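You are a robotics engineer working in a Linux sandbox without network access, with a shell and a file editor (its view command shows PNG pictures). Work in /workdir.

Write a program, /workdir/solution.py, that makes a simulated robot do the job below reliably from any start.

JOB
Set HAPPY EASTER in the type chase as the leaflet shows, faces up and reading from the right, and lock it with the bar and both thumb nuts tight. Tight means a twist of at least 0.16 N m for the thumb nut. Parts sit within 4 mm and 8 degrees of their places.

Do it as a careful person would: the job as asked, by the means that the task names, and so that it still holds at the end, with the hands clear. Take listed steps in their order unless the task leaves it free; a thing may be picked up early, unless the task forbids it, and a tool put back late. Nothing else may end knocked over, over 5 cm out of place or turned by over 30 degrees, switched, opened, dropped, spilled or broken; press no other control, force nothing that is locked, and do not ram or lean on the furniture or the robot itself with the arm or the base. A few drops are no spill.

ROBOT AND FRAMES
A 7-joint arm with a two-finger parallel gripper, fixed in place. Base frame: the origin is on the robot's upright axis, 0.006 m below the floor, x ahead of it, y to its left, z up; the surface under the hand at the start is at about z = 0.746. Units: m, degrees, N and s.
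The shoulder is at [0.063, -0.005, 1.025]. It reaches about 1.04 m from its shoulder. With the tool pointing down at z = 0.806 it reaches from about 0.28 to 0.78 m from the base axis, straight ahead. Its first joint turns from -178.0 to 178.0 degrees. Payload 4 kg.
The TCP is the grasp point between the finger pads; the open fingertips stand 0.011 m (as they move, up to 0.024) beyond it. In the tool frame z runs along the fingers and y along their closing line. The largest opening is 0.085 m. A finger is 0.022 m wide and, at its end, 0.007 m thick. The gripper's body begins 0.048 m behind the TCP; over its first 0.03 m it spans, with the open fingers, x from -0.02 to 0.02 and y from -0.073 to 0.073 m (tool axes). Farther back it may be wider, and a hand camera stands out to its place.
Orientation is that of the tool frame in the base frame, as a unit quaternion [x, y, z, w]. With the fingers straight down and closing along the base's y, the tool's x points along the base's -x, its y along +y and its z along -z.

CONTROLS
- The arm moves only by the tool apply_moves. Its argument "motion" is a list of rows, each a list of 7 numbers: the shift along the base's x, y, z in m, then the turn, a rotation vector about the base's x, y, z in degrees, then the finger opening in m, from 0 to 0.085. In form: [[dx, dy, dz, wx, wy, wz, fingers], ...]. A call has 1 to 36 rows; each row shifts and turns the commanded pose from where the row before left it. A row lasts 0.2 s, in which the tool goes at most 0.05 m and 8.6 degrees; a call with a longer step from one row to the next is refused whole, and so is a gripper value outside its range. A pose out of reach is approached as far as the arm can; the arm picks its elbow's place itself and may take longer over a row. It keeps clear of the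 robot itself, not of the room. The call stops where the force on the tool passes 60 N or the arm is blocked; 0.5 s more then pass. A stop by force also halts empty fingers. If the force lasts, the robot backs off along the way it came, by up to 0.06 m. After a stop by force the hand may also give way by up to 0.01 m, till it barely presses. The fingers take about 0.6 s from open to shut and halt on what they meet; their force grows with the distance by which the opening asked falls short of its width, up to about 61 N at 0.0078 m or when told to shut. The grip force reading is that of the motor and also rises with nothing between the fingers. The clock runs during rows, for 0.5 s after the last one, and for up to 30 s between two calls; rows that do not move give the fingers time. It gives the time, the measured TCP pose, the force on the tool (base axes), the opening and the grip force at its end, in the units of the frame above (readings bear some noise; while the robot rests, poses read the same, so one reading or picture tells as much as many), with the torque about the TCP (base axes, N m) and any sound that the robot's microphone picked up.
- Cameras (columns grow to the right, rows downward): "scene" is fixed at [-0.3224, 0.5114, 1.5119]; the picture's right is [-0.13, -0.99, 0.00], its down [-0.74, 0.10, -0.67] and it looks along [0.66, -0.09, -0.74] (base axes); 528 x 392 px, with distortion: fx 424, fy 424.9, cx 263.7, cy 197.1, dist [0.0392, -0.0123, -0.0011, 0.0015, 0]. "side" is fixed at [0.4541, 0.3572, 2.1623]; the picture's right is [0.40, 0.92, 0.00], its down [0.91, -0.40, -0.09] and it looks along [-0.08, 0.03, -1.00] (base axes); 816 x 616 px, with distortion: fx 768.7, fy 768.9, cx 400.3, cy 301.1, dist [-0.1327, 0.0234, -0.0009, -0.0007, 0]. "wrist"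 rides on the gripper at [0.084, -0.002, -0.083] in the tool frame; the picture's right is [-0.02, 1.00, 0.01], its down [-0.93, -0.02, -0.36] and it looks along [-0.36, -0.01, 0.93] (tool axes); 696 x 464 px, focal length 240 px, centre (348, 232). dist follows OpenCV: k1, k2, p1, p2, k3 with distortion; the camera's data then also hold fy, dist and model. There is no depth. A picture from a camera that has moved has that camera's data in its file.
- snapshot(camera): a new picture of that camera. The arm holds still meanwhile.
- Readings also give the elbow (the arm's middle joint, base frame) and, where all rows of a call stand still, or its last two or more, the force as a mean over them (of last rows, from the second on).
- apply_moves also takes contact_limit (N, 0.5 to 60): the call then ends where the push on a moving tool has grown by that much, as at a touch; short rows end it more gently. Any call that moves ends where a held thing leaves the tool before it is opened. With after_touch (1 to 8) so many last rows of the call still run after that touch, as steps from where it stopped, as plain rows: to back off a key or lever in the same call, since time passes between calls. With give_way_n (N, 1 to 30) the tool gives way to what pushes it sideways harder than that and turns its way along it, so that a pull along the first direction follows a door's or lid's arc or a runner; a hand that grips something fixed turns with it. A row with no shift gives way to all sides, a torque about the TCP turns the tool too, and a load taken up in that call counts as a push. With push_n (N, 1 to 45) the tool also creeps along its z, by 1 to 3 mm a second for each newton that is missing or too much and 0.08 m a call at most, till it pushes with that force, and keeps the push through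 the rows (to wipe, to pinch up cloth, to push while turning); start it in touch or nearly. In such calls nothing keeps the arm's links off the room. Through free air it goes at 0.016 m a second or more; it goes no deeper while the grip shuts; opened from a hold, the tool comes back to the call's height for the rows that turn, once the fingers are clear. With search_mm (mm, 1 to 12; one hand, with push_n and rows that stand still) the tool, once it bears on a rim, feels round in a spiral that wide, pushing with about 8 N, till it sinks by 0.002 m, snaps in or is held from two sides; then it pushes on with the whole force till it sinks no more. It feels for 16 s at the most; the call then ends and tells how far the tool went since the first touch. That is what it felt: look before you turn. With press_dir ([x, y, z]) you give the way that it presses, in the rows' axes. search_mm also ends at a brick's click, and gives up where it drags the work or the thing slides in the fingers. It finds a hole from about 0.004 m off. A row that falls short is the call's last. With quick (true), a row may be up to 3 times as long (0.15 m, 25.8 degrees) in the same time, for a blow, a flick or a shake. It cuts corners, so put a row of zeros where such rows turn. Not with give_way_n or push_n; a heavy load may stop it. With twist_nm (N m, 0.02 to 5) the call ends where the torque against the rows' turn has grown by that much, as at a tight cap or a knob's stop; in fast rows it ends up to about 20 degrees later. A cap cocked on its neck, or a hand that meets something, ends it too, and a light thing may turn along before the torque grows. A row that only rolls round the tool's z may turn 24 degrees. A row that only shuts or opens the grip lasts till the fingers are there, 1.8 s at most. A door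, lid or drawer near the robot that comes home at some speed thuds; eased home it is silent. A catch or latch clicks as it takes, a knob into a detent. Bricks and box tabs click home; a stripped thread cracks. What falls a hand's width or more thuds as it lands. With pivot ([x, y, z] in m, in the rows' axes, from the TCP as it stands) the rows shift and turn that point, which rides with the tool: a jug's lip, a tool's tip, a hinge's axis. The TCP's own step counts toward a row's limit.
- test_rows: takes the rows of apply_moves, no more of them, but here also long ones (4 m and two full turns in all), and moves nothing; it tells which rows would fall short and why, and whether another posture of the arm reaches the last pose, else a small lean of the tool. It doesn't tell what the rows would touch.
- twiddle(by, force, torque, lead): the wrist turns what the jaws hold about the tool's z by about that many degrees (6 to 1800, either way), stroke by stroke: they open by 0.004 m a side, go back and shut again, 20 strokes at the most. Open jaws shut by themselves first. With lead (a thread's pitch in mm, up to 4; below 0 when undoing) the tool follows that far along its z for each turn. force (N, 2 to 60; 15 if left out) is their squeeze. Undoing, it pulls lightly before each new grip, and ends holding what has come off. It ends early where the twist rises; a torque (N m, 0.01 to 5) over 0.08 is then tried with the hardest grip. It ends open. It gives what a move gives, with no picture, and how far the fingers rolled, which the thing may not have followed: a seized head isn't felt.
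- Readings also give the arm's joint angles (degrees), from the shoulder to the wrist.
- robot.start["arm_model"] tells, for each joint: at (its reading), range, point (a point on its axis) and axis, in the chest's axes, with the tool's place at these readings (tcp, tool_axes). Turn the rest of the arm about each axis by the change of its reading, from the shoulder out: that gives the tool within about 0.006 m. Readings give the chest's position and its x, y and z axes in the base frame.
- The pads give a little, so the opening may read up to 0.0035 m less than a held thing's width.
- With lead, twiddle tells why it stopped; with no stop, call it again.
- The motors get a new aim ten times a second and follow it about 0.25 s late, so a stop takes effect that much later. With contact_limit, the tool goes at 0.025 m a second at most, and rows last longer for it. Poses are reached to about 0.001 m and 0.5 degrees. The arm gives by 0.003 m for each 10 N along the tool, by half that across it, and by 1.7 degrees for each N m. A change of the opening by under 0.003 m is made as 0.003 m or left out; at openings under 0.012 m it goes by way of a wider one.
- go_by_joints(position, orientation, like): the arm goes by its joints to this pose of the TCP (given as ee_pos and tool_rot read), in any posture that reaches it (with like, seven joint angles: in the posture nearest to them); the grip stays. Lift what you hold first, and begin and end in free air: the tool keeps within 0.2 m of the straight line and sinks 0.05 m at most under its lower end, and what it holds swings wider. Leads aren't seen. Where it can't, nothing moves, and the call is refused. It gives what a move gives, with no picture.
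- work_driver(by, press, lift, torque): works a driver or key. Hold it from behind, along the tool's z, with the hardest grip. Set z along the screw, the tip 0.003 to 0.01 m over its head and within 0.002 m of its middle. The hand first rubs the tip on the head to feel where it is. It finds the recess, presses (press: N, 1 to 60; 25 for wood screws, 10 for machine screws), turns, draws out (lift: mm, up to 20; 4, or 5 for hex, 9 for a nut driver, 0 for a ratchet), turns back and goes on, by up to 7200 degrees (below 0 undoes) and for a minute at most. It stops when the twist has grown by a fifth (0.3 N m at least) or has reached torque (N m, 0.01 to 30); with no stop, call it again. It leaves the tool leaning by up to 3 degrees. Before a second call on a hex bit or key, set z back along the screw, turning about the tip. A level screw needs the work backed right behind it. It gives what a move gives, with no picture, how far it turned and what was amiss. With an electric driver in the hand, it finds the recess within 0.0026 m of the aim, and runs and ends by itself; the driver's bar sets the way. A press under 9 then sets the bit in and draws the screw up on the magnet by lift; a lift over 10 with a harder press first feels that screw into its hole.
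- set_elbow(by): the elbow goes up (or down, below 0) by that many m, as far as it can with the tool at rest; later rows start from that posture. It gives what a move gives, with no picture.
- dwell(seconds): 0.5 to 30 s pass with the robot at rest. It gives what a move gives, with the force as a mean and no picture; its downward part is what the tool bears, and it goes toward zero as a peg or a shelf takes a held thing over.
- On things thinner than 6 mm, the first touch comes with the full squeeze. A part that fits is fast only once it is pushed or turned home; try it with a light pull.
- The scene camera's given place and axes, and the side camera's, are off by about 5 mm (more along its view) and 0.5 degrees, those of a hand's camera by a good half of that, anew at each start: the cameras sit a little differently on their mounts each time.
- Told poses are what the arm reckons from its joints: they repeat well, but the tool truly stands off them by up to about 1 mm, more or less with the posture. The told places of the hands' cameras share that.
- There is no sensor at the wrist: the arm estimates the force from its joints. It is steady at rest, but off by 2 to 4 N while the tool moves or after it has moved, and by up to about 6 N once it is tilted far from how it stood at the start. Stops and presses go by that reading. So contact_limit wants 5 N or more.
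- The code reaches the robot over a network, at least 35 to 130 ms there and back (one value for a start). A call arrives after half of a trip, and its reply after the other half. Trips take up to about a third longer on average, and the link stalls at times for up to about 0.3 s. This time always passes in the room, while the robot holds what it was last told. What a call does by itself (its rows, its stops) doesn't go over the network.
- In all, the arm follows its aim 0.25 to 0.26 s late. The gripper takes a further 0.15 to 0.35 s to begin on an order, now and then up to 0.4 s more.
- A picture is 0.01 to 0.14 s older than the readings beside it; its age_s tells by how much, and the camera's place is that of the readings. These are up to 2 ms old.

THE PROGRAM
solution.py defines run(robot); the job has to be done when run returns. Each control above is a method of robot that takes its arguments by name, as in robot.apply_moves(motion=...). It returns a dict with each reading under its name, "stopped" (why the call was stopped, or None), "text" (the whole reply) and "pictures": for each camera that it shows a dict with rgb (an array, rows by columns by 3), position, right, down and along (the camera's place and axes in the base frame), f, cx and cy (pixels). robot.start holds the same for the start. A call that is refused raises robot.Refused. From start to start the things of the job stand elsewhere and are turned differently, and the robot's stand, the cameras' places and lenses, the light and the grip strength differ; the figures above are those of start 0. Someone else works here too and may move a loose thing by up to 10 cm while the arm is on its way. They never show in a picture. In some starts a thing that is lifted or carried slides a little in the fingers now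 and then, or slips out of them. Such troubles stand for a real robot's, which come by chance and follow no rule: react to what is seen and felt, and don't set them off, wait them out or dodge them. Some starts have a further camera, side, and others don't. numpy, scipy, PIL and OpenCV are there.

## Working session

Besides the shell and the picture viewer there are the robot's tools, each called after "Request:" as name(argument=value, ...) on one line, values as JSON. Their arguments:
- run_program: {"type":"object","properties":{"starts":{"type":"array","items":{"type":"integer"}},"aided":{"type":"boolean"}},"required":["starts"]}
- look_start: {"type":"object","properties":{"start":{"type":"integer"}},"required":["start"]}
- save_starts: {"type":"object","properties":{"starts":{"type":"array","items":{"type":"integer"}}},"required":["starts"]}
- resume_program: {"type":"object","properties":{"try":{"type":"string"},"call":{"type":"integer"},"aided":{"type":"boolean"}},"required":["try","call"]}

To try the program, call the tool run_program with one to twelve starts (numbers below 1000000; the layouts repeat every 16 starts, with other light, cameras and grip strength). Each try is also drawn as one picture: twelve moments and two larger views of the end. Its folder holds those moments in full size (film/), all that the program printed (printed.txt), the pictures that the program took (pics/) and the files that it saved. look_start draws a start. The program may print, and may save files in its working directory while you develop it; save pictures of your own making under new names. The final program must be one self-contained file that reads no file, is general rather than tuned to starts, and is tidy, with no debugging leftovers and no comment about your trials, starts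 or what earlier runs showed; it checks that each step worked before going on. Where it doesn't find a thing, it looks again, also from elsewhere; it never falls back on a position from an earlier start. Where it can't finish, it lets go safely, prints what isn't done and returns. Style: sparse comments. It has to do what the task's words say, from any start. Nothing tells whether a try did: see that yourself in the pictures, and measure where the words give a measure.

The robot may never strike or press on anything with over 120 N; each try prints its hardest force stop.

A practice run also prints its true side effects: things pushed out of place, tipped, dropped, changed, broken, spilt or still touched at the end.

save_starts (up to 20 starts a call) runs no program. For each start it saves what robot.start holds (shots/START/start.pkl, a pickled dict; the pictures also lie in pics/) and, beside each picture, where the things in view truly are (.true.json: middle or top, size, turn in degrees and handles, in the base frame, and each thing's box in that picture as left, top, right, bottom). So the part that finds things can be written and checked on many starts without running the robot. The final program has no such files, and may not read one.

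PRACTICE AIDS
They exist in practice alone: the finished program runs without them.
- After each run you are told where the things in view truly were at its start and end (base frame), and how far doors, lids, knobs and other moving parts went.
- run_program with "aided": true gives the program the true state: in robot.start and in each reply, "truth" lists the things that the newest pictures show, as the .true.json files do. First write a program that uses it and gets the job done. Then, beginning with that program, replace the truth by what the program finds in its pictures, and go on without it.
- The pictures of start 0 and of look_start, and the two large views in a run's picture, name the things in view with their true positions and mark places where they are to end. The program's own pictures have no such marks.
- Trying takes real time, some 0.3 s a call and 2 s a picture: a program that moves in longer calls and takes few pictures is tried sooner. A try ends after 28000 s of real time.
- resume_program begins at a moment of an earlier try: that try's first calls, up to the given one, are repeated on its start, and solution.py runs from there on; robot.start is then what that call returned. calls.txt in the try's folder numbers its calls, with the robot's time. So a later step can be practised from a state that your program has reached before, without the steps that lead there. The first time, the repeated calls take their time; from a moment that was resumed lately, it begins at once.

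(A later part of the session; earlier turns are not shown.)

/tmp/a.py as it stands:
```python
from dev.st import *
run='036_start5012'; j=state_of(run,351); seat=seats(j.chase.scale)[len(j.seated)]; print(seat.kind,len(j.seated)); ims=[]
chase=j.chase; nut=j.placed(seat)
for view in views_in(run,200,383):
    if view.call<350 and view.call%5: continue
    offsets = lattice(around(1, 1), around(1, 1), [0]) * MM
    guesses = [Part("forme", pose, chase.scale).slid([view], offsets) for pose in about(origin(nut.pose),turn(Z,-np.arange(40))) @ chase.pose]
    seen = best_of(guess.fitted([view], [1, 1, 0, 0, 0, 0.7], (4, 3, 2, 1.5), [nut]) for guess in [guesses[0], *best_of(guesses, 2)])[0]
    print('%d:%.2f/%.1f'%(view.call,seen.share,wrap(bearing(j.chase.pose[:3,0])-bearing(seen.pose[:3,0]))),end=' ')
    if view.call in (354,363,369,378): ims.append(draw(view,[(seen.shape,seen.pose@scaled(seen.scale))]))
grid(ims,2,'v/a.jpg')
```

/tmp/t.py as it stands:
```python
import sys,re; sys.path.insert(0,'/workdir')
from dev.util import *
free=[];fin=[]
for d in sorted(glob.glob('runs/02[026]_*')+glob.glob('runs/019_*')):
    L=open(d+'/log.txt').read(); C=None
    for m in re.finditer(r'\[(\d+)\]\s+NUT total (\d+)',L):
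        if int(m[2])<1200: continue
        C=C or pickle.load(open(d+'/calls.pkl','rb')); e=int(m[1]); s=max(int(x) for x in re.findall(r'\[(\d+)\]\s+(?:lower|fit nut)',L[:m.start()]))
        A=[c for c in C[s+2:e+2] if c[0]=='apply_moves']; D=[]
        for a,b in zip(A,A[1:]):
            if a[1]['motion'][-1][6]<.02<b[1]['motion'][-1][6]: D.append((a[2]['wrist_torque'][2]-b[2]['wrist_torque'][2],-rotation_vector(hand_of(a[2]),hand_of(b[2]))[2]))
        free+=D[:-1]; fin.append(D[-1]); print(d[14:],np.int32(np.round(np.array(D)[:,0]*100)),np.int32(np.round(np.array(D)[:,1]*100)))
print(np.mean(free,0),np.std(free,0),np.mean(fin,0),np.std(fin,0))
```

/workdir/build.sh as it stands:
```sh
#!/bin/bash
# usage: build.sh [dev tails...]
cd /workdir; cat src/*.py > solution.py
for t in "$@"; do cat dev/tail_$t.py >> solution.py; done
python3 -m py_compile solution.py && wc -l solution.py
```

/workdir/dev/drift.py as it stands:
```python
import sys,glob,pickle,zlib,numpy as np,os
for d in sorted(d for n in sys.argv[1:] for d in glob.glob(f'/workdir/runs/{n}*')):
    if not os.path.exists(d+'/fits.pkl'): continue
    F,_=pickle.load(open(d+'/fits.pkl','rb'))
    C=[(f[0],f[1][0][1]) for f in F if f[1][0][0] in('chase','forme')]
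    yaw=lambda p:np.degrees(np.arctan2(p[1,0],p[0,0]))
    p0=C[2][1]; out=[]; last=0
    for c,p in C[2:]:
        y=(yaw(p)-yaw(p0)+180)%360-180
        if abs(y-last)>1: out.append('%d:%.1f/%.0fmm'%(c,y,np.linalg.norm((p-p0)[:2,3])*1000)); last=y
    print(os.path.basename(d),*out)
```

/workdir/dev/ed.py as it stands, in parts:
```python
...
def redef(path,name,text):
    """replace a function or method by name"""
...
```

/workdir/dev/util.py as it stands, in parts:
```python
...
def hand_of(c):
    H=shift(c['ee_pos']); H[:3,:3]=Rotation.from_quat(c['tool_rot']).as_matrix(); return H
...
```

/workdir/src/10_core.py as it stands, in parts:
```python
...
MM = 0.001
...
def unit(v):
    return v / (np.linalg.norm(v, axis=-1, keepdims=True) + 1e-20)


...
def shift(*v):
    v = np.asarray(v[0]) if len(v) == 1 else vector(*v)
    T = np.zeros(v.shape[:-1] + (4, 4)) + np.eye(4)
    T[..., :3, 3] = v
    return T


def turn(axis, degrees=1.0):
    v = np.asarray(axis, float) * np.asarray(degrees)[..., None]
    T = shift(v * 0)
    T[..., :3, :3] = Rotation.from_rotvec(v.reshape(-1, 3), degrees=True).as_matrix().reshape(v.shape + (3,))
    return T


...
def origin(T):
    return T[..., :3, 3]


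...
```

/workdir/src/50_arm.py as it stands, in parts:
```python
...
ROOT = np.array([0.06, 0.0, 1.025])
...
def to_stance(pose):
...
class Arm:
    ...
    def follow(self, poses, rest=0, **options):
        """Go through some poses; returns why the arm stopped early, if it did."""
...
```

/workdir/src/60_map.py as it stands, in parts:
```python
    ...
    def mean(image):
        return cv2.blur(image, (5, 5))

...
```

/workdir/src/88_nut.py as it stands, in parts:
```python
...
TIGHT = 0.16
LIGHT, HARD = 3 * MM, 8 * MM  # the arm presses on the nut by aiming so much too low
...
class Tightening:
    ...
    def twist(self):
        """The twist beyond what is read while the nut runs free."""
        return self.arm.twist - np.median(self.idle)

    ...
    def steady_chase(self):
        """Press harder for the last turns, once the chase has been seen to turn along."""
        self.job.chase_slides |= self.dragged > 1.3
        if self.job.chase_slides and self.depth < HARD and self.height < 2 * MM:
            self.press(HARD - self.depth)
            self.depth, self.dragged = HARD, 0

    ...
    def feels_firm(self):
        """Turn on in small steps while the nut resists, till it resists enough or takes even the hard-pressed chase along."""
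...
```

```bash
cd /workdir && python3 - <<'EOF'
from dev.ed import *
redef('88','press','''
    def press(self, depth):
        """Aim lower, and a little inward, since the loaded arm gives outward and would shove the chase."""
        outward = unit((origin(self.arm.aim) - ROOT) * [1, 1, 0])
        self.arm.follow([shift(-depth * (Z + 0.25 * outward)) @ self.arm.aim])
''')
EOF
./build.sh log job resume; cp /tmp/a.py /tmp/old.py; cat > dev/press.py <<'EOF'
from dev.st import *
for d in sorted(glob.glob(f'runs/{sys.argv[1]}*')):
    C=pickle.load(open(d+'/calls.pkl','rb')); G={}; last=None
    for n,kw,r in C:
        if n!='apply_moves': continue
        m=np.array(kw['motion'])
        if len(m)==1 and m[0,2]<-.0029 and abs(m[0,3:6]).max()<1e-5 and r['width']<.025 and 'contact_limit' not in kw:
            s=to_stance(hand_of(r)); R=turn(Z,s[0])[:3,:3]
            G.setdefault((round(s[0]/8),round(s[1]/.06),int(round(-m[0,2]/MM))),[]).append(np.r_[s[1],(np.array(r['force'])-last['force'])@R])
        last=r
    for k,v in G.items():
        if len(v)>2: print(d[-5:],k[2],len(v),np.round(np.mean(v,0),2))
EOF
```

```text
2145 solution.py
```

Request:
resume_program(try="032_start5012", call=361)

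```text
start 5012: the program ran to its end; ended at 1239 s after 396 calls; force stops 0; side effects: none; picture: runs/037_start5012/film.png
truly, at the start (base frame, m): type chase middle [0.434, 0.377, 0.745], turned -52.0 degrees; daisy ornament block middle [0.08, 0.437, 0.743], turned 59.0 degrees; letter h block middle [0.259, 0.554, 0.751], turned 166.0 degrees; letter a block middle [0.483, 0.193, 0.751], turned -125.0 degrees; letter p block middle [0.247, 0.719, 0.743], turned 9.0 degrees; letter p block middle [0.224, 0.459, 0.751], turned -168.0 degrees; letter y block middle [0.339, 0.474, 0.743], turned 46.0 degrees; daisy ornament block middle [0.601, -0.006, 0.751], turned -19.0 degrees; letter e block middle [0.097, 0.542, 0.751], turned -178.0 degrees; letter a block middle [0.403, 0.072, 0.743], turned 140.0 degrees; letter s block middle [0.283, 0.417, 0.743], turned 122.0 degrees; letter t block middle [0.353, 0.13, 0.743], turned 113.0 degrees; letter e block middle [0.156, 0.657, 0.751], turned -65.0 degrees; letter r block middle [0.692, 0.207, 0.743], turned 34.0 degrees; egg ornament block middle [0.505, 0.137, 0.751], turned -147.0 degrees; lock bar middle [0.632, 0.151, 0.745], turned 135.0 degrees
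truly, at the end (base frame, m): type chase middle [0.445, 0.392, 0.745], turned -61.0 degrees; daisy ornament block middle [0.49, 0.357, 0.748], turned 119.0 degrees; letter h block middle [0.482, 0.372, 0.748], turned -61.0 degrees; letter a block middle [0.473, 0.388, 0.748], turned -61.0 degrees; letter p block middle [0.456, 0.419, 0.748], turned -61.0 degrees; letter p block middle [0.464, 0.404, 0.748], turned -61.0 degrees; letter y block middle [0.448, 0.434, 0.748], turned -61.0 degrees; daisy ornament block middle [0.44, 0.448, 0.748], turned -61.0 degrees; letter e block middle [0.449, 0.336, 0.748], turned -61.0 degrees; letter a block middle [0.441, 0.351, 0.748], turned -61.0 degrees; letter s block middle [0.433, 0.366, 0.748], turned -61.0 degrees; letter t block middle [0.426, 0.381, 0.748], turned -61.0 degrees; letter e block middle [0.417, 0.395, 0.748], turned -61.0 degrees; letter r block middle [0.409, 0.41, 0.748], turned -61.0 degrees; egg ornament block middle [0.4, 0.426, 0.748], turned -61.0 degrees; lock bar middle [0.445, 0.393, 0.743], turned -61.0 degrees
done
```

```bash
cd /workdir && grep "NUT\|!!" runs/037*/log.txt | sed -E 's/ 312:.*(.{200})$/ ... \1/'; python3 -m dev.press 037; python3 dev/drift.py 037
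```

```text
[197]   NUT total 2240 sweep 312 depth 8.0 idle -0.07 ... -4(h-0.3) 12:-7(h-0.3) 12:-17(h-0.4) 12:-9(h-0.4) 12:-9(h-0.4) 12:0(h-0.5) 12:-11(h-0.5) 12:-18(h-0.5) L-23 12:-4(h-0.4) 12:5(h-0.4) 4S:-7(h-0.5) 11 11 -11 30 22 13 -5 6 19 11 40 2 46 D1.6 37 D1.6 L54
[381]   NUT total 2233 sweep 312 depth 8.0 idle -0.08 ... 2:-10(h0.0) 12:-17(h0.0) 12:-6(h-0.0) 12:-10(h-0.1) 12:-10(h-0.1) 12:-10(h-0.1) 12:-18(h-0.2) 12:-4(h-0.2) 12:-5(h-0.2) 12:-12(h-0.3) L0 12:-3(h-0.3) 12:5(h-0.3) 9S:3(h-0.3) 16 -4 19 -2 32 35 5 25 L31
t5012 3 9 [ 0.53  0.01 -0.33  4.91]
t5012 3 5 [ 0.57 -0.67 -0.41  4.48]
t5012 8 4 [ 0.58 -1.04  0.29 12.2 ]
037_start5012 383:-3.7/6mm
```

```bash
cd /workdir && python3 -m dev.nutend 037_start5012 11 197 | grep chase | awk '{ if (NR<12 && NR%2==0 || NR%8==0 || $1>160) print }' | sed 's/ w[0-9]* g[0-9]*//; s/ z [0-9.]*//'; python3 -m dev.nutend 037_start5012 209 381 | grep chase | awk '{ if (NR<12 && NR%2==0 || NR%8==0 || $1>356) print }' | sed 's/ w[0-9]* g[0-9]*//; s/ z [0-9.]*//'
```

```text
15 dz-0 dw96 hand -48.4 F 1 1 2 T -0.22 chase -0.0 0.6mm
24 dz-0 dw96 hand -48.8 F -1 0 4 T -0.07 chase 0.0 1.0mm
33 dz-0 dw96 hand -48.4 F 0 1 1 T -0.16 chase -0.1 1.2mm
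42 dz-0 dw96 hand -48.7 F 0 1 5 T -0.03 chase -0.2 1.4mm
51 dz-0 dw90 hand -54.4 F 0 -1 3 T -0.03 chase -0.3 1.7mm
67 dz-0 dw12 hand 107.2 F -3 -3 5 T -0.02 chase -0.2 1.3mm
83 dz-0 dw12 hand -156.6 F -2 -1 3 T -0.08 chase -0.3 1.2mm
99 dz-0 dw12 hand -60.4 F 0 -1 3 T -0.10 chase -0.6 2.7mm
119 dz-0 dw12 hand 71.3 F 0 -3 6 T -0.10 chase -0.4 2.8mm
135 dz-0 dw12 hand 167.4 F -2 -3 6 T -0.11 chase -0.7 3.1mm
151 dz-0 dw12 hand -96.7 F -3 -2 6 T -0.09 chase -0.7 3.1mm
163 dz0 dw-39 hand -1.0 F 0 -1 0 T -0.03 chase -0.8 3.3mm
167 dz-0 dw12 hand 10.8 F 0 0 4 T -0.04 chase -0.8 4.1mm
169 dz-0 dw12 hand 23.0 F 0 -1 4 T 0.05 chase 0.3 4.1mm
172 dz-3 dw-0 hand 26.1 F 1 0 4 T -0.07 chase 0.8 4.4mm
175 dz-0 dw2 hand 29.9 F 0 0 6 T 0.11 chase 2.2 3.9mm
179 dz-0 dw2 hand 33.8 F 0 -1 13 T 0.30 chase 2.3 4.0mm
182 dz-0 dw2 hand 37.6 F 0 -1 12 T 0.13 chase 2.3 3.7mm
185 dz-0 dw2 hand 41.7 F 0 -3 14 T 0.06 chase 2.3 4.1mm
188 dz-0 dw2 hand 45.2 F 0 -3 13 T 0.11 chase 2.9 3.8mm
191 dz-0 dw2 hand 49.4 F 0 -2 12 T 0.02 chase 4.4 4.3mm
194 dz-0 dw2 hand 53.5 F 0 -4 11 T 0.37 chase 5.5 4.3mm
196 dz0 dw-0 hand 53.8 F 0 0 0 T -0.17 chase 5.8 3.7mm
 chase -0.0 1.3mm
212 dz-0 dw96 hand -48.2 F -1 0 3 T -0.12 chase 0.2 1.4mm
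221 dz-0 dw96 hand -47.4 F -1 0 2 T -0.01 chase 0.3 1.4mm
230 dz-0 dw96 hand -47.7 F 0 0 2 T -0.15 chase 0.3 1.0mm
239 dz-0 dw96 hand -47.4 F 0 -1 4 T -0.05 chase 0.4 1.0mm
248 dz-0 dw96 hand -47.4 F 0 0 5 T 0.02 chase 0.5 1.3mm
265 dz-0 dw12 hand 133.0 F -1 -9 13 T -0.15 chase 0.5 2.3mm
281 dz-0 dw12 hand -131.4 F -3 -7 13 T -0.09 chase 1.0 4.0mm
299 dz0 dw-32 hand 1.9 F 0 0 0 T -0.12 chase 1.5 5.8mm
317 dz-0 dw12 hand 98.2 F -1 -7 13 T -0.10 chase 1.6 6.7mm
333 dz-0 dw12 hand -166.2 F -4 -7 15 T -0.10 chase 1.9 7.8mm
349 dz-0 dw12 hand -70.2 F -3 -4 13 T -0.04 chase 2.4 9.8mm
357 dz0 dw-32 hand 3.1 F 0 0 0 T -0.04 chase 2.4 10.2mm
361 dz-0 dw12 hand 15.0 F 1 -1 12 T -0.03 chase 2.5 10.2mm
363 dz-0 dw12 hand 27.1 F 0 1 9 T 0.05 chase 2.5 10.1mm
366 dz-8 dw-0 hand 36.6 F -2 -1 10 T 0.03 chase 2.2 10.0mm
369 dz-0 dw2 hand 40.1 F 0 -2 14 T -0.04 chase 2.3 10.1mm
372 dz-0 dw2 hand 44.0 F 0 -1 13 T -0.02 chase 2.5 10.2mm
375 dz-0 dw2 hand 48.1 F -2 -3 13 T 0.35 chase 2.6 10.3mm
378 dz-0 dw2 hand 51.9 F 0 0 9 T 0.25 chase 3.2 10.7mm
380 dz0 dw-0 hand 52.2 F 0 0 0 T -0.06 chase 3.8 10.6mm
```

```bash
cd /workdir && ls && wc -l src/*.py && cat src/88_nut.py
```

```text
__pycache__
build.sh
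dev
geo.py
old
pics
runs
shots
show_truth.py
solution.py
src
start0
v
   134 src/10_core.py
   133 src/20_view.py
   145 src/30_fit.py
   162 src/40_parts.py
   143 src/50_arm.py
   100 src/60_map.py
   103 src/65_terrain.py
   250 src/70_find.py
   332 src/80_look.py
   135 src/85_plan.py
   122 src/88_nut.py
   244 src/90_job.py
  2003 total


# ---------------------------------------------------------------- the nuts

PITCH = 1 * MM
TIGHT = 0.16
LIGHT, HARD = 3 * MM, 8 * MM  # the arm presses on the nut by aiming so much too low
FIRM = {4: 0.32, 8: 0.26, 30: 0.18}  # mean twist in N m over so many readings; single ones are rough


class Tightening:
    """Runs a held nut down its stud, stroke by stroke, pressing on it so that the chase stays put."""

    def __init__(self, job, seat):
        self.job, self.arm, self.seat = job, job.arm, seat
        self.grip, self.sweep = stroke_for(self.nut(), job.surroundings())
        self.left, self.total, self.dragged, self.depth = self.sweep, 0, 0, LIGHT
        self.height, self.idle, self.slips = self.look(), [self.arm.twist], 0

    def nut(self):
        return self.job.placed(self.seat)

    def about_stud(self, angles):
        return about(origin(self.nut().pose), turn(Z, -angles))

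    def look(self):
        """Follow the chase, which may turn along; returns how high the nut stands over the bar."""
        view, chase = self.arm.look(), self.job.chase
        offsets = lattice(around(1, 1), around(1, 1), [0]) * MM
        guesses = [Part("forme", pose, chase.scale).slid([view], offsets) for pose in self.about_stud(np.arange(40)) @ chase.pose]
        seen = best_of(guess.fitted([view], [1, 1, 0, 0, 0, 0.7], (4, 3, 2, 1.5), [self.nut()])
                       for guess in [guesses[0], *best_of(guesses, 2)])[0]
        if seen.share > 0.45:
            self.dragged += wrap(bearing(chase.pose[:3, 0]) - bearing(seen.pose[:3, 0]))
            self.job.chase = chase.at(seen.pose)
        nut = self.nut().slid([view], np.outer(np.arange(-1, 12, 0.5) * MM, Z)).fitted([view], [0.1, 0.1, 2, 0, 0, 0], (3, 2, 1.5))
        return origin(nut.pose)[2] - origin(self.nut().pose)[2]

    def twist(self):
        """The twist beyond what is read while the nut runs free."""
        return self.arm.twist - np.median(self.idle)

    def press(self, depth):
        """Aim lower, and a little inward, since the loaded arm gives outward and would shove the chase."""
        outward = unit((origin(self.arm.aim) - ROOT) * [1, 1, 0])
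        self.arm.follow([shift(-depth * (Z + 0.25 * outward)) @ self.arm.aim])

    def steady_chase(self):
        """Press harder for the last turns, once the chase has been seen to turn along."""
        self.job.chase_slides |= self.dragged > 1.3
        if self.job.chase_slides and self.depth < HARD and self.height < 2 * MM:
            self.press(HARD - self.depth)
            self.depth, self.dragged = HARD, 0

    def let_go(self):
        """Returns the twist that goes off the hand as it opens, which is free of the reading's drift."""
        loaded, self.left = self.arm.twist, 0
        self.arm.fingers(self.grip.width + SQUEEZE)
        return loaded - self.arm.twist

    def regrip(self):
        arm = self.arm
        self.let_go()
        hand = raised(self.nut().pose, max(self.height, 0)) @ self.grip.pose
        back = to_stance(hand)[3] - arm.stance[3]
        arm.go(self.about_stud(np.linspace(back, 0, 2 + int(abs(back) / 8))) @ hand)
        self.height, self.left = self.look(), self.sweep
        self.idle.append(arm.twist)
        arm.fingers(self.grip.width - SQUEEZE)
        if not arm.grips():
            raise Mishap("the fingers lost it")
        self.press(self.depth)

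    def screw(self, angle, step, **options):
        """Turn clockwise by up to an angle, following the thread; returns whether the hand was stopped."""
        if self.total > 11 * 360:
            raise Mishap("it does not get tight")
        if self.left < step:
            self.regrip()
        arm, angles = self.arm, np.arange(step, min(angle, self.left) + 0.01, step)
        start = arm.stance[3]
        stopped = arm.follow(raised(self.about_stud(angles) @ arm.aim, -PITCH * angles / 360), rest=1, **options)
        done = max(start - arm.stance[3], step) if stopped else angles[-1]
        self.left, self.total, self.height = self.left - done, self.total + done, self.height - PITCH * done / 360
        if stopped:
            self.press(self.depth)
        return bool(stopped)

    def feels_firm(self):
        """Turn on in small steps while the nut resists, till it resists enough or takes even the hard-pressed chase along."""
        twists, share = [], max(0.85 ** self.slips, 0.5)
        while len(twists) < 6 or np.mean(twists[-6:]) > 0.07 or self.dragged > 1.5:
            for _ in range(2):
                self.screw(2, 2)
                twists.append(self.twist())
            self.look()
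            if any(sum(twists[-count:]) > count * least * share for count, least in FIRM.items()):
                return True
            self.steady_chase()
            if self.dragged > 3:
                return True
            self.dragged *= 0.8
        self.slips += len(twists) > 8  # it resisted and gave way: the pads may not bear the whole twist
        return False

    def run(self):
        self.press(self.depth)
        margin = 0
        while margin < 0.1:
            free = (self.height - 1.1 * MM) / PITCH * 360
            stopped = self.screw(free, 6, twist_nm=0.35) if free > 24 else self.screw(12, 4, twist_nm=0.28)
            self.look()
            resists = self.dragged > 2 or self.height < 2 * MM and (stopped or self.twist() > TIGHT)
            if not resists:
                self.idle.append(self.arm.twist)
                self.dragged = 0
            self.steady_chase()
            if resists and self.feels_firm():
                turns_chase = self.dragged > 3 and (self.depth == HARD or self.height > 2 * MM)
                margin += max(self.let_go() - (0 if turns_chase else TIGHT), 0)
        if self.look() > 2 * MM:
            raise Mishap("it jams on the stud")
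```

```bash
cd /workdir && cat src/90_job.py && cat build.sh
```

```text
# ---------------------------------------------------------------- the job

def seats(scale):
    """Every part in its place in the chase's frame, in the leaflet's order."""
    places = [("bar", 0, 0, 0)]
    for side, row in ROWS:
        lefts = WALL_X - np.cumsum([WIDTHS[kind] for kind in row])
        places += [(kind, left + WIDTHS[kind] / 2, side * ROW_Y, 0) for kind, left in zip(row, lefts)]
    places += [("nut", side * STUD_X, 0, BAR_TOP) for side in (1, -1)]
    return [Part(kind, shift(np.array(place) * MM * scale), scale) for kind, *place in places]


def sits_at(part, place):
    """Whether a loose part is in its place already; a nut need only be on the stud."""
    if part.kind == "nut":
        return part.tilt < 20 and distance(part.pose, raised(place.pose, 4 * MM)) < 7 * MM
    return distance(part.pose, place.pose) < 1.5 * MM and any(swing(part.turned(way).pose, place.pose) < 3 for way in same_ways(part.kind))


class Compositor(Scout):
    """Takes the parts one by one and puts them into the chase."""

    chase_slides = False

    def do_job(self):
        self.survey()
        places = seats(self.chase.scale)
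        for stage in (places[:-2], places[-2:]):
            for seat in stage:
                self.install(seat)
            self.inspect()

    def install(self, seat):
        failures, chance, self.terrain.berth = [], np.random.default_rng(0), BERTH
        for _ in range(30):
            try:
                self.recover()
                parts, doubt = self.find(seat.kind), min(2 * len(failures), 10)
                self.advance(seat, parts[len(failures) // 3 % len(parts)], lambda grip: grip.cost + chance.normal(0, doubt))
            except Mishap as trouble:
                failures.append(str(trouble))
                if isinstance(trouble, NoRoom):
                    self.terrain.berth = max(self.terrain.berth - 2, 0)
                if failures.count(failures[-1]) > 7:
                    break
            if seat in self.seated:
                return
        raise Mishap(f"{seat.kind}: {failures[-1] if failures else 'it could not be brought into a good grip'}")

    def advance(self, seat, part, rating):
        """Seat a part, or else move it to where it can be taken better."""
        place, onward = self.placed(seat), []
        if part.kind == seat.kind:
            if seat.kind != "nut" and sits_at(part, place):
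                self.loose.remove(part)
                self.seated.append(seat)
                return
            onward = seating_grips(place, self.surroundings(part))
            if sits_at(part, place):
                part.pose = raised(place.pose, origin(part.pose)[2] - origin(place.pose)[2])
                self.grasp(part, onward[0])
                self.finish(seat)
                return
        heights = self.terrain.heights([self.chase, *(other for other in self.parts() if other is not part)])
        direct = [(grip, way) for way in same_ways(part.kind) if part.tilt < (15 if part.kind == "bar" else 5)
                  for grip in grips_at(part.turned(way).pose, onward, heights, self.arm.stance)]
        if direct:
            grip, way = min(direct, key=lambda option: rating(option[0]))
            part.pose = part.turned(way).pose
            self.take(part, grip)
            self.put_in(seat)
            return
        by_direction = {}
        for ways in (all_grips, pinches):
            for grip in sorted((grip for grips in ways(part) for grip in grips_at(part.pose, grips, heights, self.arm.stance)), key=rating):
                by_direction.setdefault(grip.pose[:3, :3].tobytes(), []).append(grip._replace(cost=rating(grip)))
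            if by_direction:
                break
        grips = [grip for group in by_direction.values() for grip in group[:13:4]]
        grip, hand = plan_rest(part, grips, onward, heights, *self.terrain.free_places([self.chase, *self.parts()]))
        self.take(part, grip)
        self.set_down(hand)

    def surroundings(self, but=None):
        return self.terrain.heights([self.chase, *(part for part in self.loose if part is not but)])

    def recover(self):
        """Get the hand empty and into free air."""
        self.lift()
        if self.held:
            self.see_held(self.arm.look())
            grip = Grip(0, inverse(self.held.pose), self.arm.width, 0)
            things = [self.chase, *self.parts()]
            self.set_down(plan_rest(self.held, [grip], [], self.terrain.heights(things), *self.terrain.free_places(things))[1])

    def withdraw(self):
        """Put down whatever is still held and take the hand away from the work."""
        for step in (self.recover, self.recover, self.recover, functools.partial(self.lift, 0.03), self.go_home):
            with contextlib.suppress(Mishap, self.arm.robot.Refused):
                step()

    def lift(self, least=0.0):
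        pose = self.above(self.arm.aim, least)
        if distance(pose, self.arm.aim) > 2 * MM:
            self.arm.glide(pose, 0.012, rest=2)

    def grasp(self, part, grip):
        arm = self.arm
        arm.opening = grip.width + grip.room
        self.travel(self.above(part.pose @ grip.pose, 0.024))
        self.loose.remove(part)
        self.views, self.lost_at = [], part.centre
        slack = 0.1 if swing(part.pose, part.levelled().pose) < 0.1 else 1
        seen = found_again(part, [arm.look()], [1.5, 1.5, 0.3, slack, slack, 1.5], self.parts())
        if seen is None or distance(seen.pose, part.pose) > 4 * MM:
            raise Mishap("it is not where it was")
        hand = seen.pose @ grip.pose
        if arm.feel(raised(self.above(hand, 0.024), -4 * MM), hand) and distance(arm.pose, hand) > 2.5 * MM:
            raise Mishap("the fingers met something")
        arm.fingers(grip.width - SQUEEZE)
        if abs(arm.width - grip.width) > 4.5 * MM:
            arm.fingers(grip.width + grip.room)
            raise Mishap("the fingers did not close on it")
        self.held, self.lost_at = part.at(inverse(grip.pose)), None

    def take(self, part, grip):
        self.grasp(part, grip)
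        self.lift(0.016)
        self.check_hold(self.arm.look())

    def check_grip(self):
        if not self.arm.grips():
            self.held, self.lost_at = None, origin(self.arm.pose)
            raise Mishap("it slipped out of the fingers")

    def see_held(self, view):
        """Measure how the part sits in the fingers; returns whether that is as before."""
        self.check_grip()
        part = self.in_hand()[0]
        seen = seen_in_hand(part, view)
        self.held = seen.at(inverse(self.arm.pose) @ seen.pose)
        return seen.share > 0.3 and distance(seen.pose, part.pose) < 1.8 * MM and swing(seen.pose, part.pose) < 4

    def check_hold(self, view):
        if not self.see_held(view):
            raise Mishap("it slid in the fingers")

    def release(self, room):
        part = self.in_hand()[0]
        self.held, self.views, self.lost_at = None, [], part.centre
        if self.arm.grips():
            self.arm.fingers(self.arm.width + room)
        self.lift(0.024)
        return part

    def set_down(self, hand):
        self.travel(self.above(hand))
        self.check_hold(self.arm.look())
        lowest = apply(hand @ self.held.pose, self.held.rim())[:, 2].min()
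        hand = raised(hand, self.terrain.table + 0.5 * MM - lowest)
        if self.arm.feel(hand) and distance(self.arm.pose, hand) > 11 * MM:
            self.check_grip()
            self.terrain.mat[footprints(self.in_hand(), 15)] = 0
            raise Mishap("the place on the mat is not free")
        part = self.release(14 * MM)
        if part.kind != "bar" and self.examine(part.centre):
            self.lost_at = None

    def put_in(self, seat):
        arm, scale = self.arm, self.chase.scale
        room = (origin(seat.pose)[0] - seat.size[0] / 2 + WALL_X * MM * scale) * (seat.kind in FACES)
        entry = shift(-min(room / 2, 3 * MM), 0, 0.7 * MM) @ seat.pose
        for _ in range(4):
            self.travel(self.above(self.chase.pose @ entry @ inverse(self.held.pose)))
            view = arm.look()
            if not self.see_chase([view]):
                self.find_chase_again()
                continue
            self.check_hold(view)
            hand = self.chase.pose @ entry @ inverse(self.held.pose)
            if distance(self.above(hand), arm.pose) < 2.5 * MM and swing(hand, arm.pose) < 2:
                break
        else:
            raise Mishap("it could not be lined up with its place")
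        self.lower(hand, (7.2 if seat.kind == "nut" else 4) * MM * scale)
        if room > 5 * MM:
            right = self.chase.pose[:3, 0]
            to_go = 3 * MM + dot(origin(hand) - origin(arm.aim), right)
            arm.feel(shift((max(to_go, 0) + 0.6 * MM) * right) @ arm.aim)
        self.finish(seat)

    def finish(self, seat):
        """Let go of a part in its seat, of a nut once it is tight, and check that it stays there."""
        try:
            if seat.kind == "nut":
                Tightening(self, seat).run()
        finally:
            self.release(SQUEEZE)
        view = self.arm.look()
        self.see_chase([view], [self.placed(seat)])
        if not self.in_place(seat, [view]) and not self.in_place(seat, self.find_chase_again()):
            raise Mishap("it does not sit in its place")
        self.seated, self.lost_at = [*self.seated, seat], None

    def lower(self, hand, slack):
        """Bring the held part down, and feel for the opening if it lands on a rim."""
        arm = self.arm
        for _ in range(3):
            height = origin(arm.pose)[2] - origin(hand)[2]
            touched = arm.feel(raised(hand, max(height - 3 * MM, 0)), hand)
            self.check_grip()
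            if not touched or origin(arm.pose)[2] - origin(hand)[2] < slack:
                return
            arm.follow([arm.aim], rest=2, push_n=6, search_mm=3, press_dir=[0, 0, -1])
            arm.aim = arm.pose
            hand = raised(arm.pose, origin(hand)[2] - origin(arm.pose)[2])
        raise Mishap("it does not go down into its place")

    def inspect(self):
        """Look the seated parts over, and seat again any that has left its place."""
        views = self.find_chase_again()
        for seat in self.seated[1:]:
            centre = self.placed(seat).centre
            if not self.in_place(seat, views) and not self.in_place(seat, [self.look_at(centre, SLANTS)]):
                self.seated.remove(seat)
                self.lost_at = centre
                self.install(seat)
                views = self.find_chase_again()


def run(robot):
    scene = robot.start["pictures"]["scene"]
    eye, along = np.array(scene["position"]), np.array(scene["along"])
    job = Compositor(Arm(robot), float(bearing(eye + along * (0.75 - eye[2]) / along[2] - ROOT)))
    try:
        job.do_job()
        print("HAPPY EASTER is set and both nuts are tight.")
    except (Mishap, robot.Refused) as trouble:
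        left = NEEDED - collections.Counter(seat.kind for seat in job.seated)
        print(f"Stopped: {trouble}. Not done: {', '.join(left.elements()) or 'the last check'}.")
    if job.chase:
        job.withdraw()
#!/bin/bash
# usage: build.sh [dev tails...]
cd /workdir; cat src/*.py > solution.py
for t in "$@"; do cat dev/tail_$t.py >> solution.py; done
python3 -m py_compile solution.py && wc -l solution.py
```

```bash
cd /workdir && awk '/the nuts/,/the job$/' dev/sol_033.py | sed -n 1,110p; cat dev/drift.py; cat dev/tail_resume.py
```

```text
# ---------------------------------------------------------------- the nuts

PITCH = 1 * MM
TIGHT = 0.16
FIRM = {4: 0.32, 8: 0.26, 30: 0.18}  # mean twist in N m over so many readings; single ones are rough


class Tightening:
    """Runs a held nut down its stud, stroke by stroke, pressing on it so that the chase stays put."""

    def __init__(self, job, seat):
        self.job, self.arm, self.seat = job, job.arm, seat
        self.grip, self.sweep = stroke_for(self.nut(), job.surroundings())
        self.left, self.total, self.dragged, self.depth = self.sweep, 0, 0, 3 * MM
        self.height, self.idle, self.slips = self.look(), [self.arm.twist], 0

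    def nut(self):
        return self.job.placed(self.seat)

    def about_stud(self, angles):
        return about(origin(self.nut().pose), turn(Z, -angles))

    def look(self):
        """Follow the chase, which may turn along; returns how high the nut stands over the bar."""
        view, chase = self.arm.look(), self.job.chase
        offsets = lattice(around(1, 1), around(1, 1), [0]) * MM
        guesses = [Part("forme", pose, chase.scale).slid([view], offsets) for pose in self.about_stud(np.arange(40)) @ chase.pose]
        seen = best_of(guess.fitted([view], [1, 1, 0, 0, 0, 0.7], (4, 3, 2, 1.5), [self.nut()])
                       for guess in [guesses[0], *best_of(guesses, 2)])[0]
        if seen.share > 0.45:
            self.dragged += wrap(bearing(chase.pose[:3, 0]) - bearing(seen.pose[:3, 0]))
            self.job.chase = chase.at(seen.pose)
        nut = self.nut().slid([view], np.outer(np.arange(-1, 12, 0.5) * MM, Z)).fitted([view], [0.1, 0.1, 2, 0, 0, 0], (3, 2, 1.5))
        return origin(nut.pose)[2] - origin(self.nut().pose)[2]

    def twist(self):
        """The twist beyond what is read while the nut runs free."""
        return self.arm.twist - np.median(self.idle)

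    def press(self, depth):
        self.arm.follow([raised(self.arm.aim, -depth)])

    def let_go(self):
        """Returns the twist that goes off the hand as it opens, which is free of the reading's drift."""
        loaded, self.left = self.arm.twist, 0
        self.arm.fingers(self.grip.width + SQUEEZE)
        return loaded - self.arm.twist

    def regrip(self):
        arm = self.arm
        self.let_go()
        hand = raised(self.nut().pose, max(self.height, 0)) @ self.grip.pose
        back = to_stance(hand)[3] - arm.stance[3]
        arm.go(self.about_stud(np.linspace(back, 0, 2 + int(abs(back) / 8))) @ hand)
        self.height, self.left = self.look(), self.sweep
        self.idle.append(arm.twist)
        arm.fingers(self.grip.width - SQUEEZE)
        if not arm.grips():
            raise Mishap("the fingers lost it")
        self.press(self.depth)

    def screw(self, angle, step, **options):
        """Turn clockwise by up to an angle, following the thread; returns whether the hand was stopped."""
        if self.total > 11 * 360:
            raise Mishap("it does not get tight")
        if self.left < step:
            self.regrip()
        arm, angles = self.arm, np.arange(step, min(angle, self.left) + 0.01, step)
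        start = arm.stance[3]
        stopped = arm.follow(raised(self.about_stud(angles) @ arm.aim, -PITCH * angles / 360), rest=1, **options)
        done = max(start - arm.stance[3], step) if stopped else angles[-1]
        self.left, self.total, self.height = self.left - done, self.total + done, self.height - PITCH * done / 360
        if stopped:
            self.press(self.depth)
        return bool(stopped)

    def feels_firm(self):
        """Turn on in small steps while the nut resists, till it resists enough or takes even the hard-pressed chase along."""
        twists, share = [], max(0.85 ** self.slips, 0.5)
        while len(twists) < 6 or np.mean(twists[-6:]) > 0.07 or self.dragged > 1.5:
            for _ in range(2):
                self.screw(2, 2)
                twists.append(self.twist())
            self.look()
            if any(sum(twists[-count:]) > count * least * share for count, least in FIRM.items()):
                return True
            if self.dragged > 3:
                if self.depth > 7 * MM:
                    return True
                self.press(3 * MM)
                self.depth, self.dragged = self.depth + 3 * MM, 0
            self.dragged *= 0.8
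        self.slips += len(twists) > 8  # it resisted and gave way: the pads may not bear the whole twist
        return False

    def run(self):
        self.press(self.depth)
        margin = 0
        while margin < 0.1:
            free = (self.height - 1.1 * MM) / PITCH * 360
            stopped = self.screw(free, 6, twist_nm=0.35) if free > 24 else self.screw(12, 4, twist_nm=0.28)
            self.look()
            if self.dragged > 2 or self.height < 2 * MM and (stopped or self.twist() > TIGHT):
                if self.feels_firm():
                    margin += max(self.let_go() - TIGHT, 0)
            else:
                self.idle.append(self.arm.twist)
                self.dragged = 0
        if self.look() > 2 * MM:
            raise Mishap("it jams on the stud")
import sys,glob,pickle,zlib,numpy as np,os
for d in sorted(d for n in sys.argv[1:] for d in glob.glob(f'/workdir/runs/{n}*')):
    if not os.path.exists(d+'/fits.pkl'): continue
    F,_=pickle.load(open(d+'/fits.pkl','rb'))
    C=[(f[0],f[1][0][1]) for f in F if f[1][0][0] in('chase','forme')]
    yaw=lambda p:np.degrees(np.arctan2(p[1,0],p[0,0]))
    p0=C[2][1]; out=[]; last=0
    for c,p in C[2:]:
        y=(yaw(p)-yaw(p0)+180)%360-180
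        if abs(y-last)>1: out.append('%d:%.1f/%.0fmm'%(c,y,np.linalg.norm((p-p0)[:2,3])*1000)); last=y
    print(os.path.basename(d),*out)

def _resumed(robot):
    import zlib
    name, call, count = open("/workdir/dev/resume.txt").read().split()
    s = _pickle.loads(zlib.decompress([x for x in _pickle.load(open(f"/workdir/runs/{name}/states.pkl", "rb")) if x[0] <= int(call)][-1][1]))
    robot.start = robot.dwell(seconds=0.5)
    j = Compositor(Arm(robot), s["azimuth"]); j.arm.correction = s["arm"]["correction"]
    j.terrain = Terrain.__new__(Terrain); vars(j.terrain).update(s["terrain"])
    j.chase, j.loose = Part(*s["chase"]), [Part(*p[:3]) for p in s["loose"]]
    for p in j.loose: p.share = 0.9
    places = seats(j.chase.scale); j.seated, j.stock = places[:len(s["seated"])], list(j.loose)
    try:
        for seat in places[len(j.seated):][:int(count)]: j.install(seat)
        j.inspect(); print("done"); j.withdraw()
    except Mishap as e: print("Stopped", e)
    finally: _pickle.dump((_FITS, j.arm.correction), open("fits.pkl", "wb")); _pickle.dump(_STATES, open("states.pkl", "wb"))
run = _recorded(_resumed)
```

```bash
cd /workdir && python3 - <<'EOF'
from dev.ed import *
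sub('88','''        self.job.chase_slides |= self.dragged > 1.3
        if self.job.chase_slides and self.depth < HARD and self.height < 2 * MM:''','''        if self.dragged > 1.3 and self.depth < HARD and self.height < 2 * MM:''',
'''            resists = self.dragged > 2 or self.height < 2 * MM and (stopped or self.twist() > TIGHT)
            if not resists:
                self.idle.append(self.arm.twist)
                self.dragged = 0
            self.steady_chase()
            if resists and self.feels_firm():
''','''            resists = self.dragged > 2 or self.height < 2 * MM and (stopped or self.twist() > TIGHT)
            if not resists:
                self.idle.append(self.arm.twist)
                self.dragged = 0
                continue
            self.steady_chase()
            if self.feels_firm():
''')
sub('90','''    chase_slides = False

''','')
EOF
echo '032_start5012 361 2' > dev/resume.txt; ./build.sh log job resume
```

```text
2143 solution.py
```

Request:
resume_program(try="032_start5012", call=361)

```text
start 5012: the program ran to its end; ended at 1271 s after 421 calls; force stops 0; side effects: none; picture: runs/038_start5012/film.png
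truly, at the start (base frame, m): type chase middle [0.434, 0.377, 0.745], turned -52.0 degrees; daisy ornament block middle [0.08, 0.437, 0.743], turned 59.0 degrees; letter h block middle [0.259, 0.554, 0.751], turned 166.0 degrees; letter a block middle [0.483, 0.193, 0.751], turned -125.0 degrees; letter p block middle [0.247, 0.719, 0.743], turned 9.0 degrees; letter p block middle [0.224, 0.459, 0.751], turned -168.0 degrees; letter y block middle [0.339, 0.474, 0.743], turned 46.0 degrees; daisy ornament block middle [0.601, -0.006, 0.751], turned -19.0 degrees; letter e block middle [0.097, 0.542, 0.751], turned -178.0 degrees; letter a block middle [0.403, 0.072, 0.743], turned 140.0 degrees; letter s block middle [0.283, 0.417, 0.743], turned 122.0 degrees; letter t block middle [0.353, 0.13, 0.743], turned 113.0 degrees; letter e block middle [0.156, 0.657, 0.751], turned -65.0 degrees; letter r block middle [0.692, 0.207, 0.743], turned 34.0 degrees; egg ornament block middle [0.505, 0.137, 0.751], turned -147.0 degrees; lock bar middle [0.632, 0.151, 0.745], turned 135.0 degrees
truly, at the end (base frame, m): type chase middle [0.43, 0.381, 0.745], turned -60.0 degrees; daisy ornament block middle [0.476, 0.347, 0.748], turned 120.0 degrees; letter h block middle [0.467, 0.361, 0.748], turned -60.0 degrees; letter a block middle [0.458, 0.377, 0.748], turned -60.0 degrees; letter p block middle [0.44, 0.407, 0.748], turned -60.0 degrees; letter p block middle [0.449, 0.393, 0.748], turned -60.0 degrees; letter y block middle [0.431, 0.422, 0.748], turned -60.0 degrees; daisy ornament block middle [0.423, 0.436, 0.748], turned -60.0 degrees; letter e block middle [0.436, 0.324, 0.748], turned -60.0 degrees; letter a block middle [0.427, 0.339, 0.748],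 turned -60.0 degrees; letter s block middle [0.419, 0.354, 0.748], turned -60.0 degrees; letter t block middle [0.411, 0.369, 0.748], turned -60.0 degrees; letter e block middle [0.402, 0.383, 0.748], turned -60.0 degrees; letter r block middle [0.393, 0.397, 0.748], turned -60.0 degrees; egg ornament block middle [0.384, 0.413, 0.748], turned -60.0 degrees; lock bar middle [0.43, 0.381, 0.743], turned -60.0 degrees
done
```

```bash
cd /workdir && python3 dev/drift.py 038; cut -c1-900 runs/038_start5012/log.txt | tail -12; ./build.sh log job
```

```text
038_start5012 408:-6.5/8mm
[418]   in_place R(-32.3 -23.0 0.0 yaw 0.0 tilt 0.0) s0.00 -> True 
[418]     fit egg ok s0.80 0.89 [ 0.4 -0.5  0.2 -1.2 -0.5 -0.3]
[418]   in_place egg(-49.8 -23.0 0.0 yaw 0.0 tilt 0.0) s0.00 -> True 
[418]     fit nut ok s0.81 [ 0.2 -0.2 -0.  -0.1  0.8  0. ]
[418]   in_place nut(93.3 0.0 11.2 yaw 0.0 tilt 0.0) s0.00 -> True 
[418]     fit nut ok s0.85 [ 0.3  0.2 -0.   0.7  0.3 -0.1]
[418]   in_place nut(-93.3 0.0 11.2 yaw 0.0 tilt 0.0) s0.00 -> True 
[418]   recover  -> None [ 16  30 -19 107  12  27  33]
[418]   recover  -> None [ 16  30 -19 107  12  27  33]
[418]   recover  -> None [ 16  30 -19 107  12  27  33]
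[421]    go_by_joints [] None [-0.2, -0.1, -1.0] 
[421] real 760.196 cpu 34.456
2126 solution.py
```

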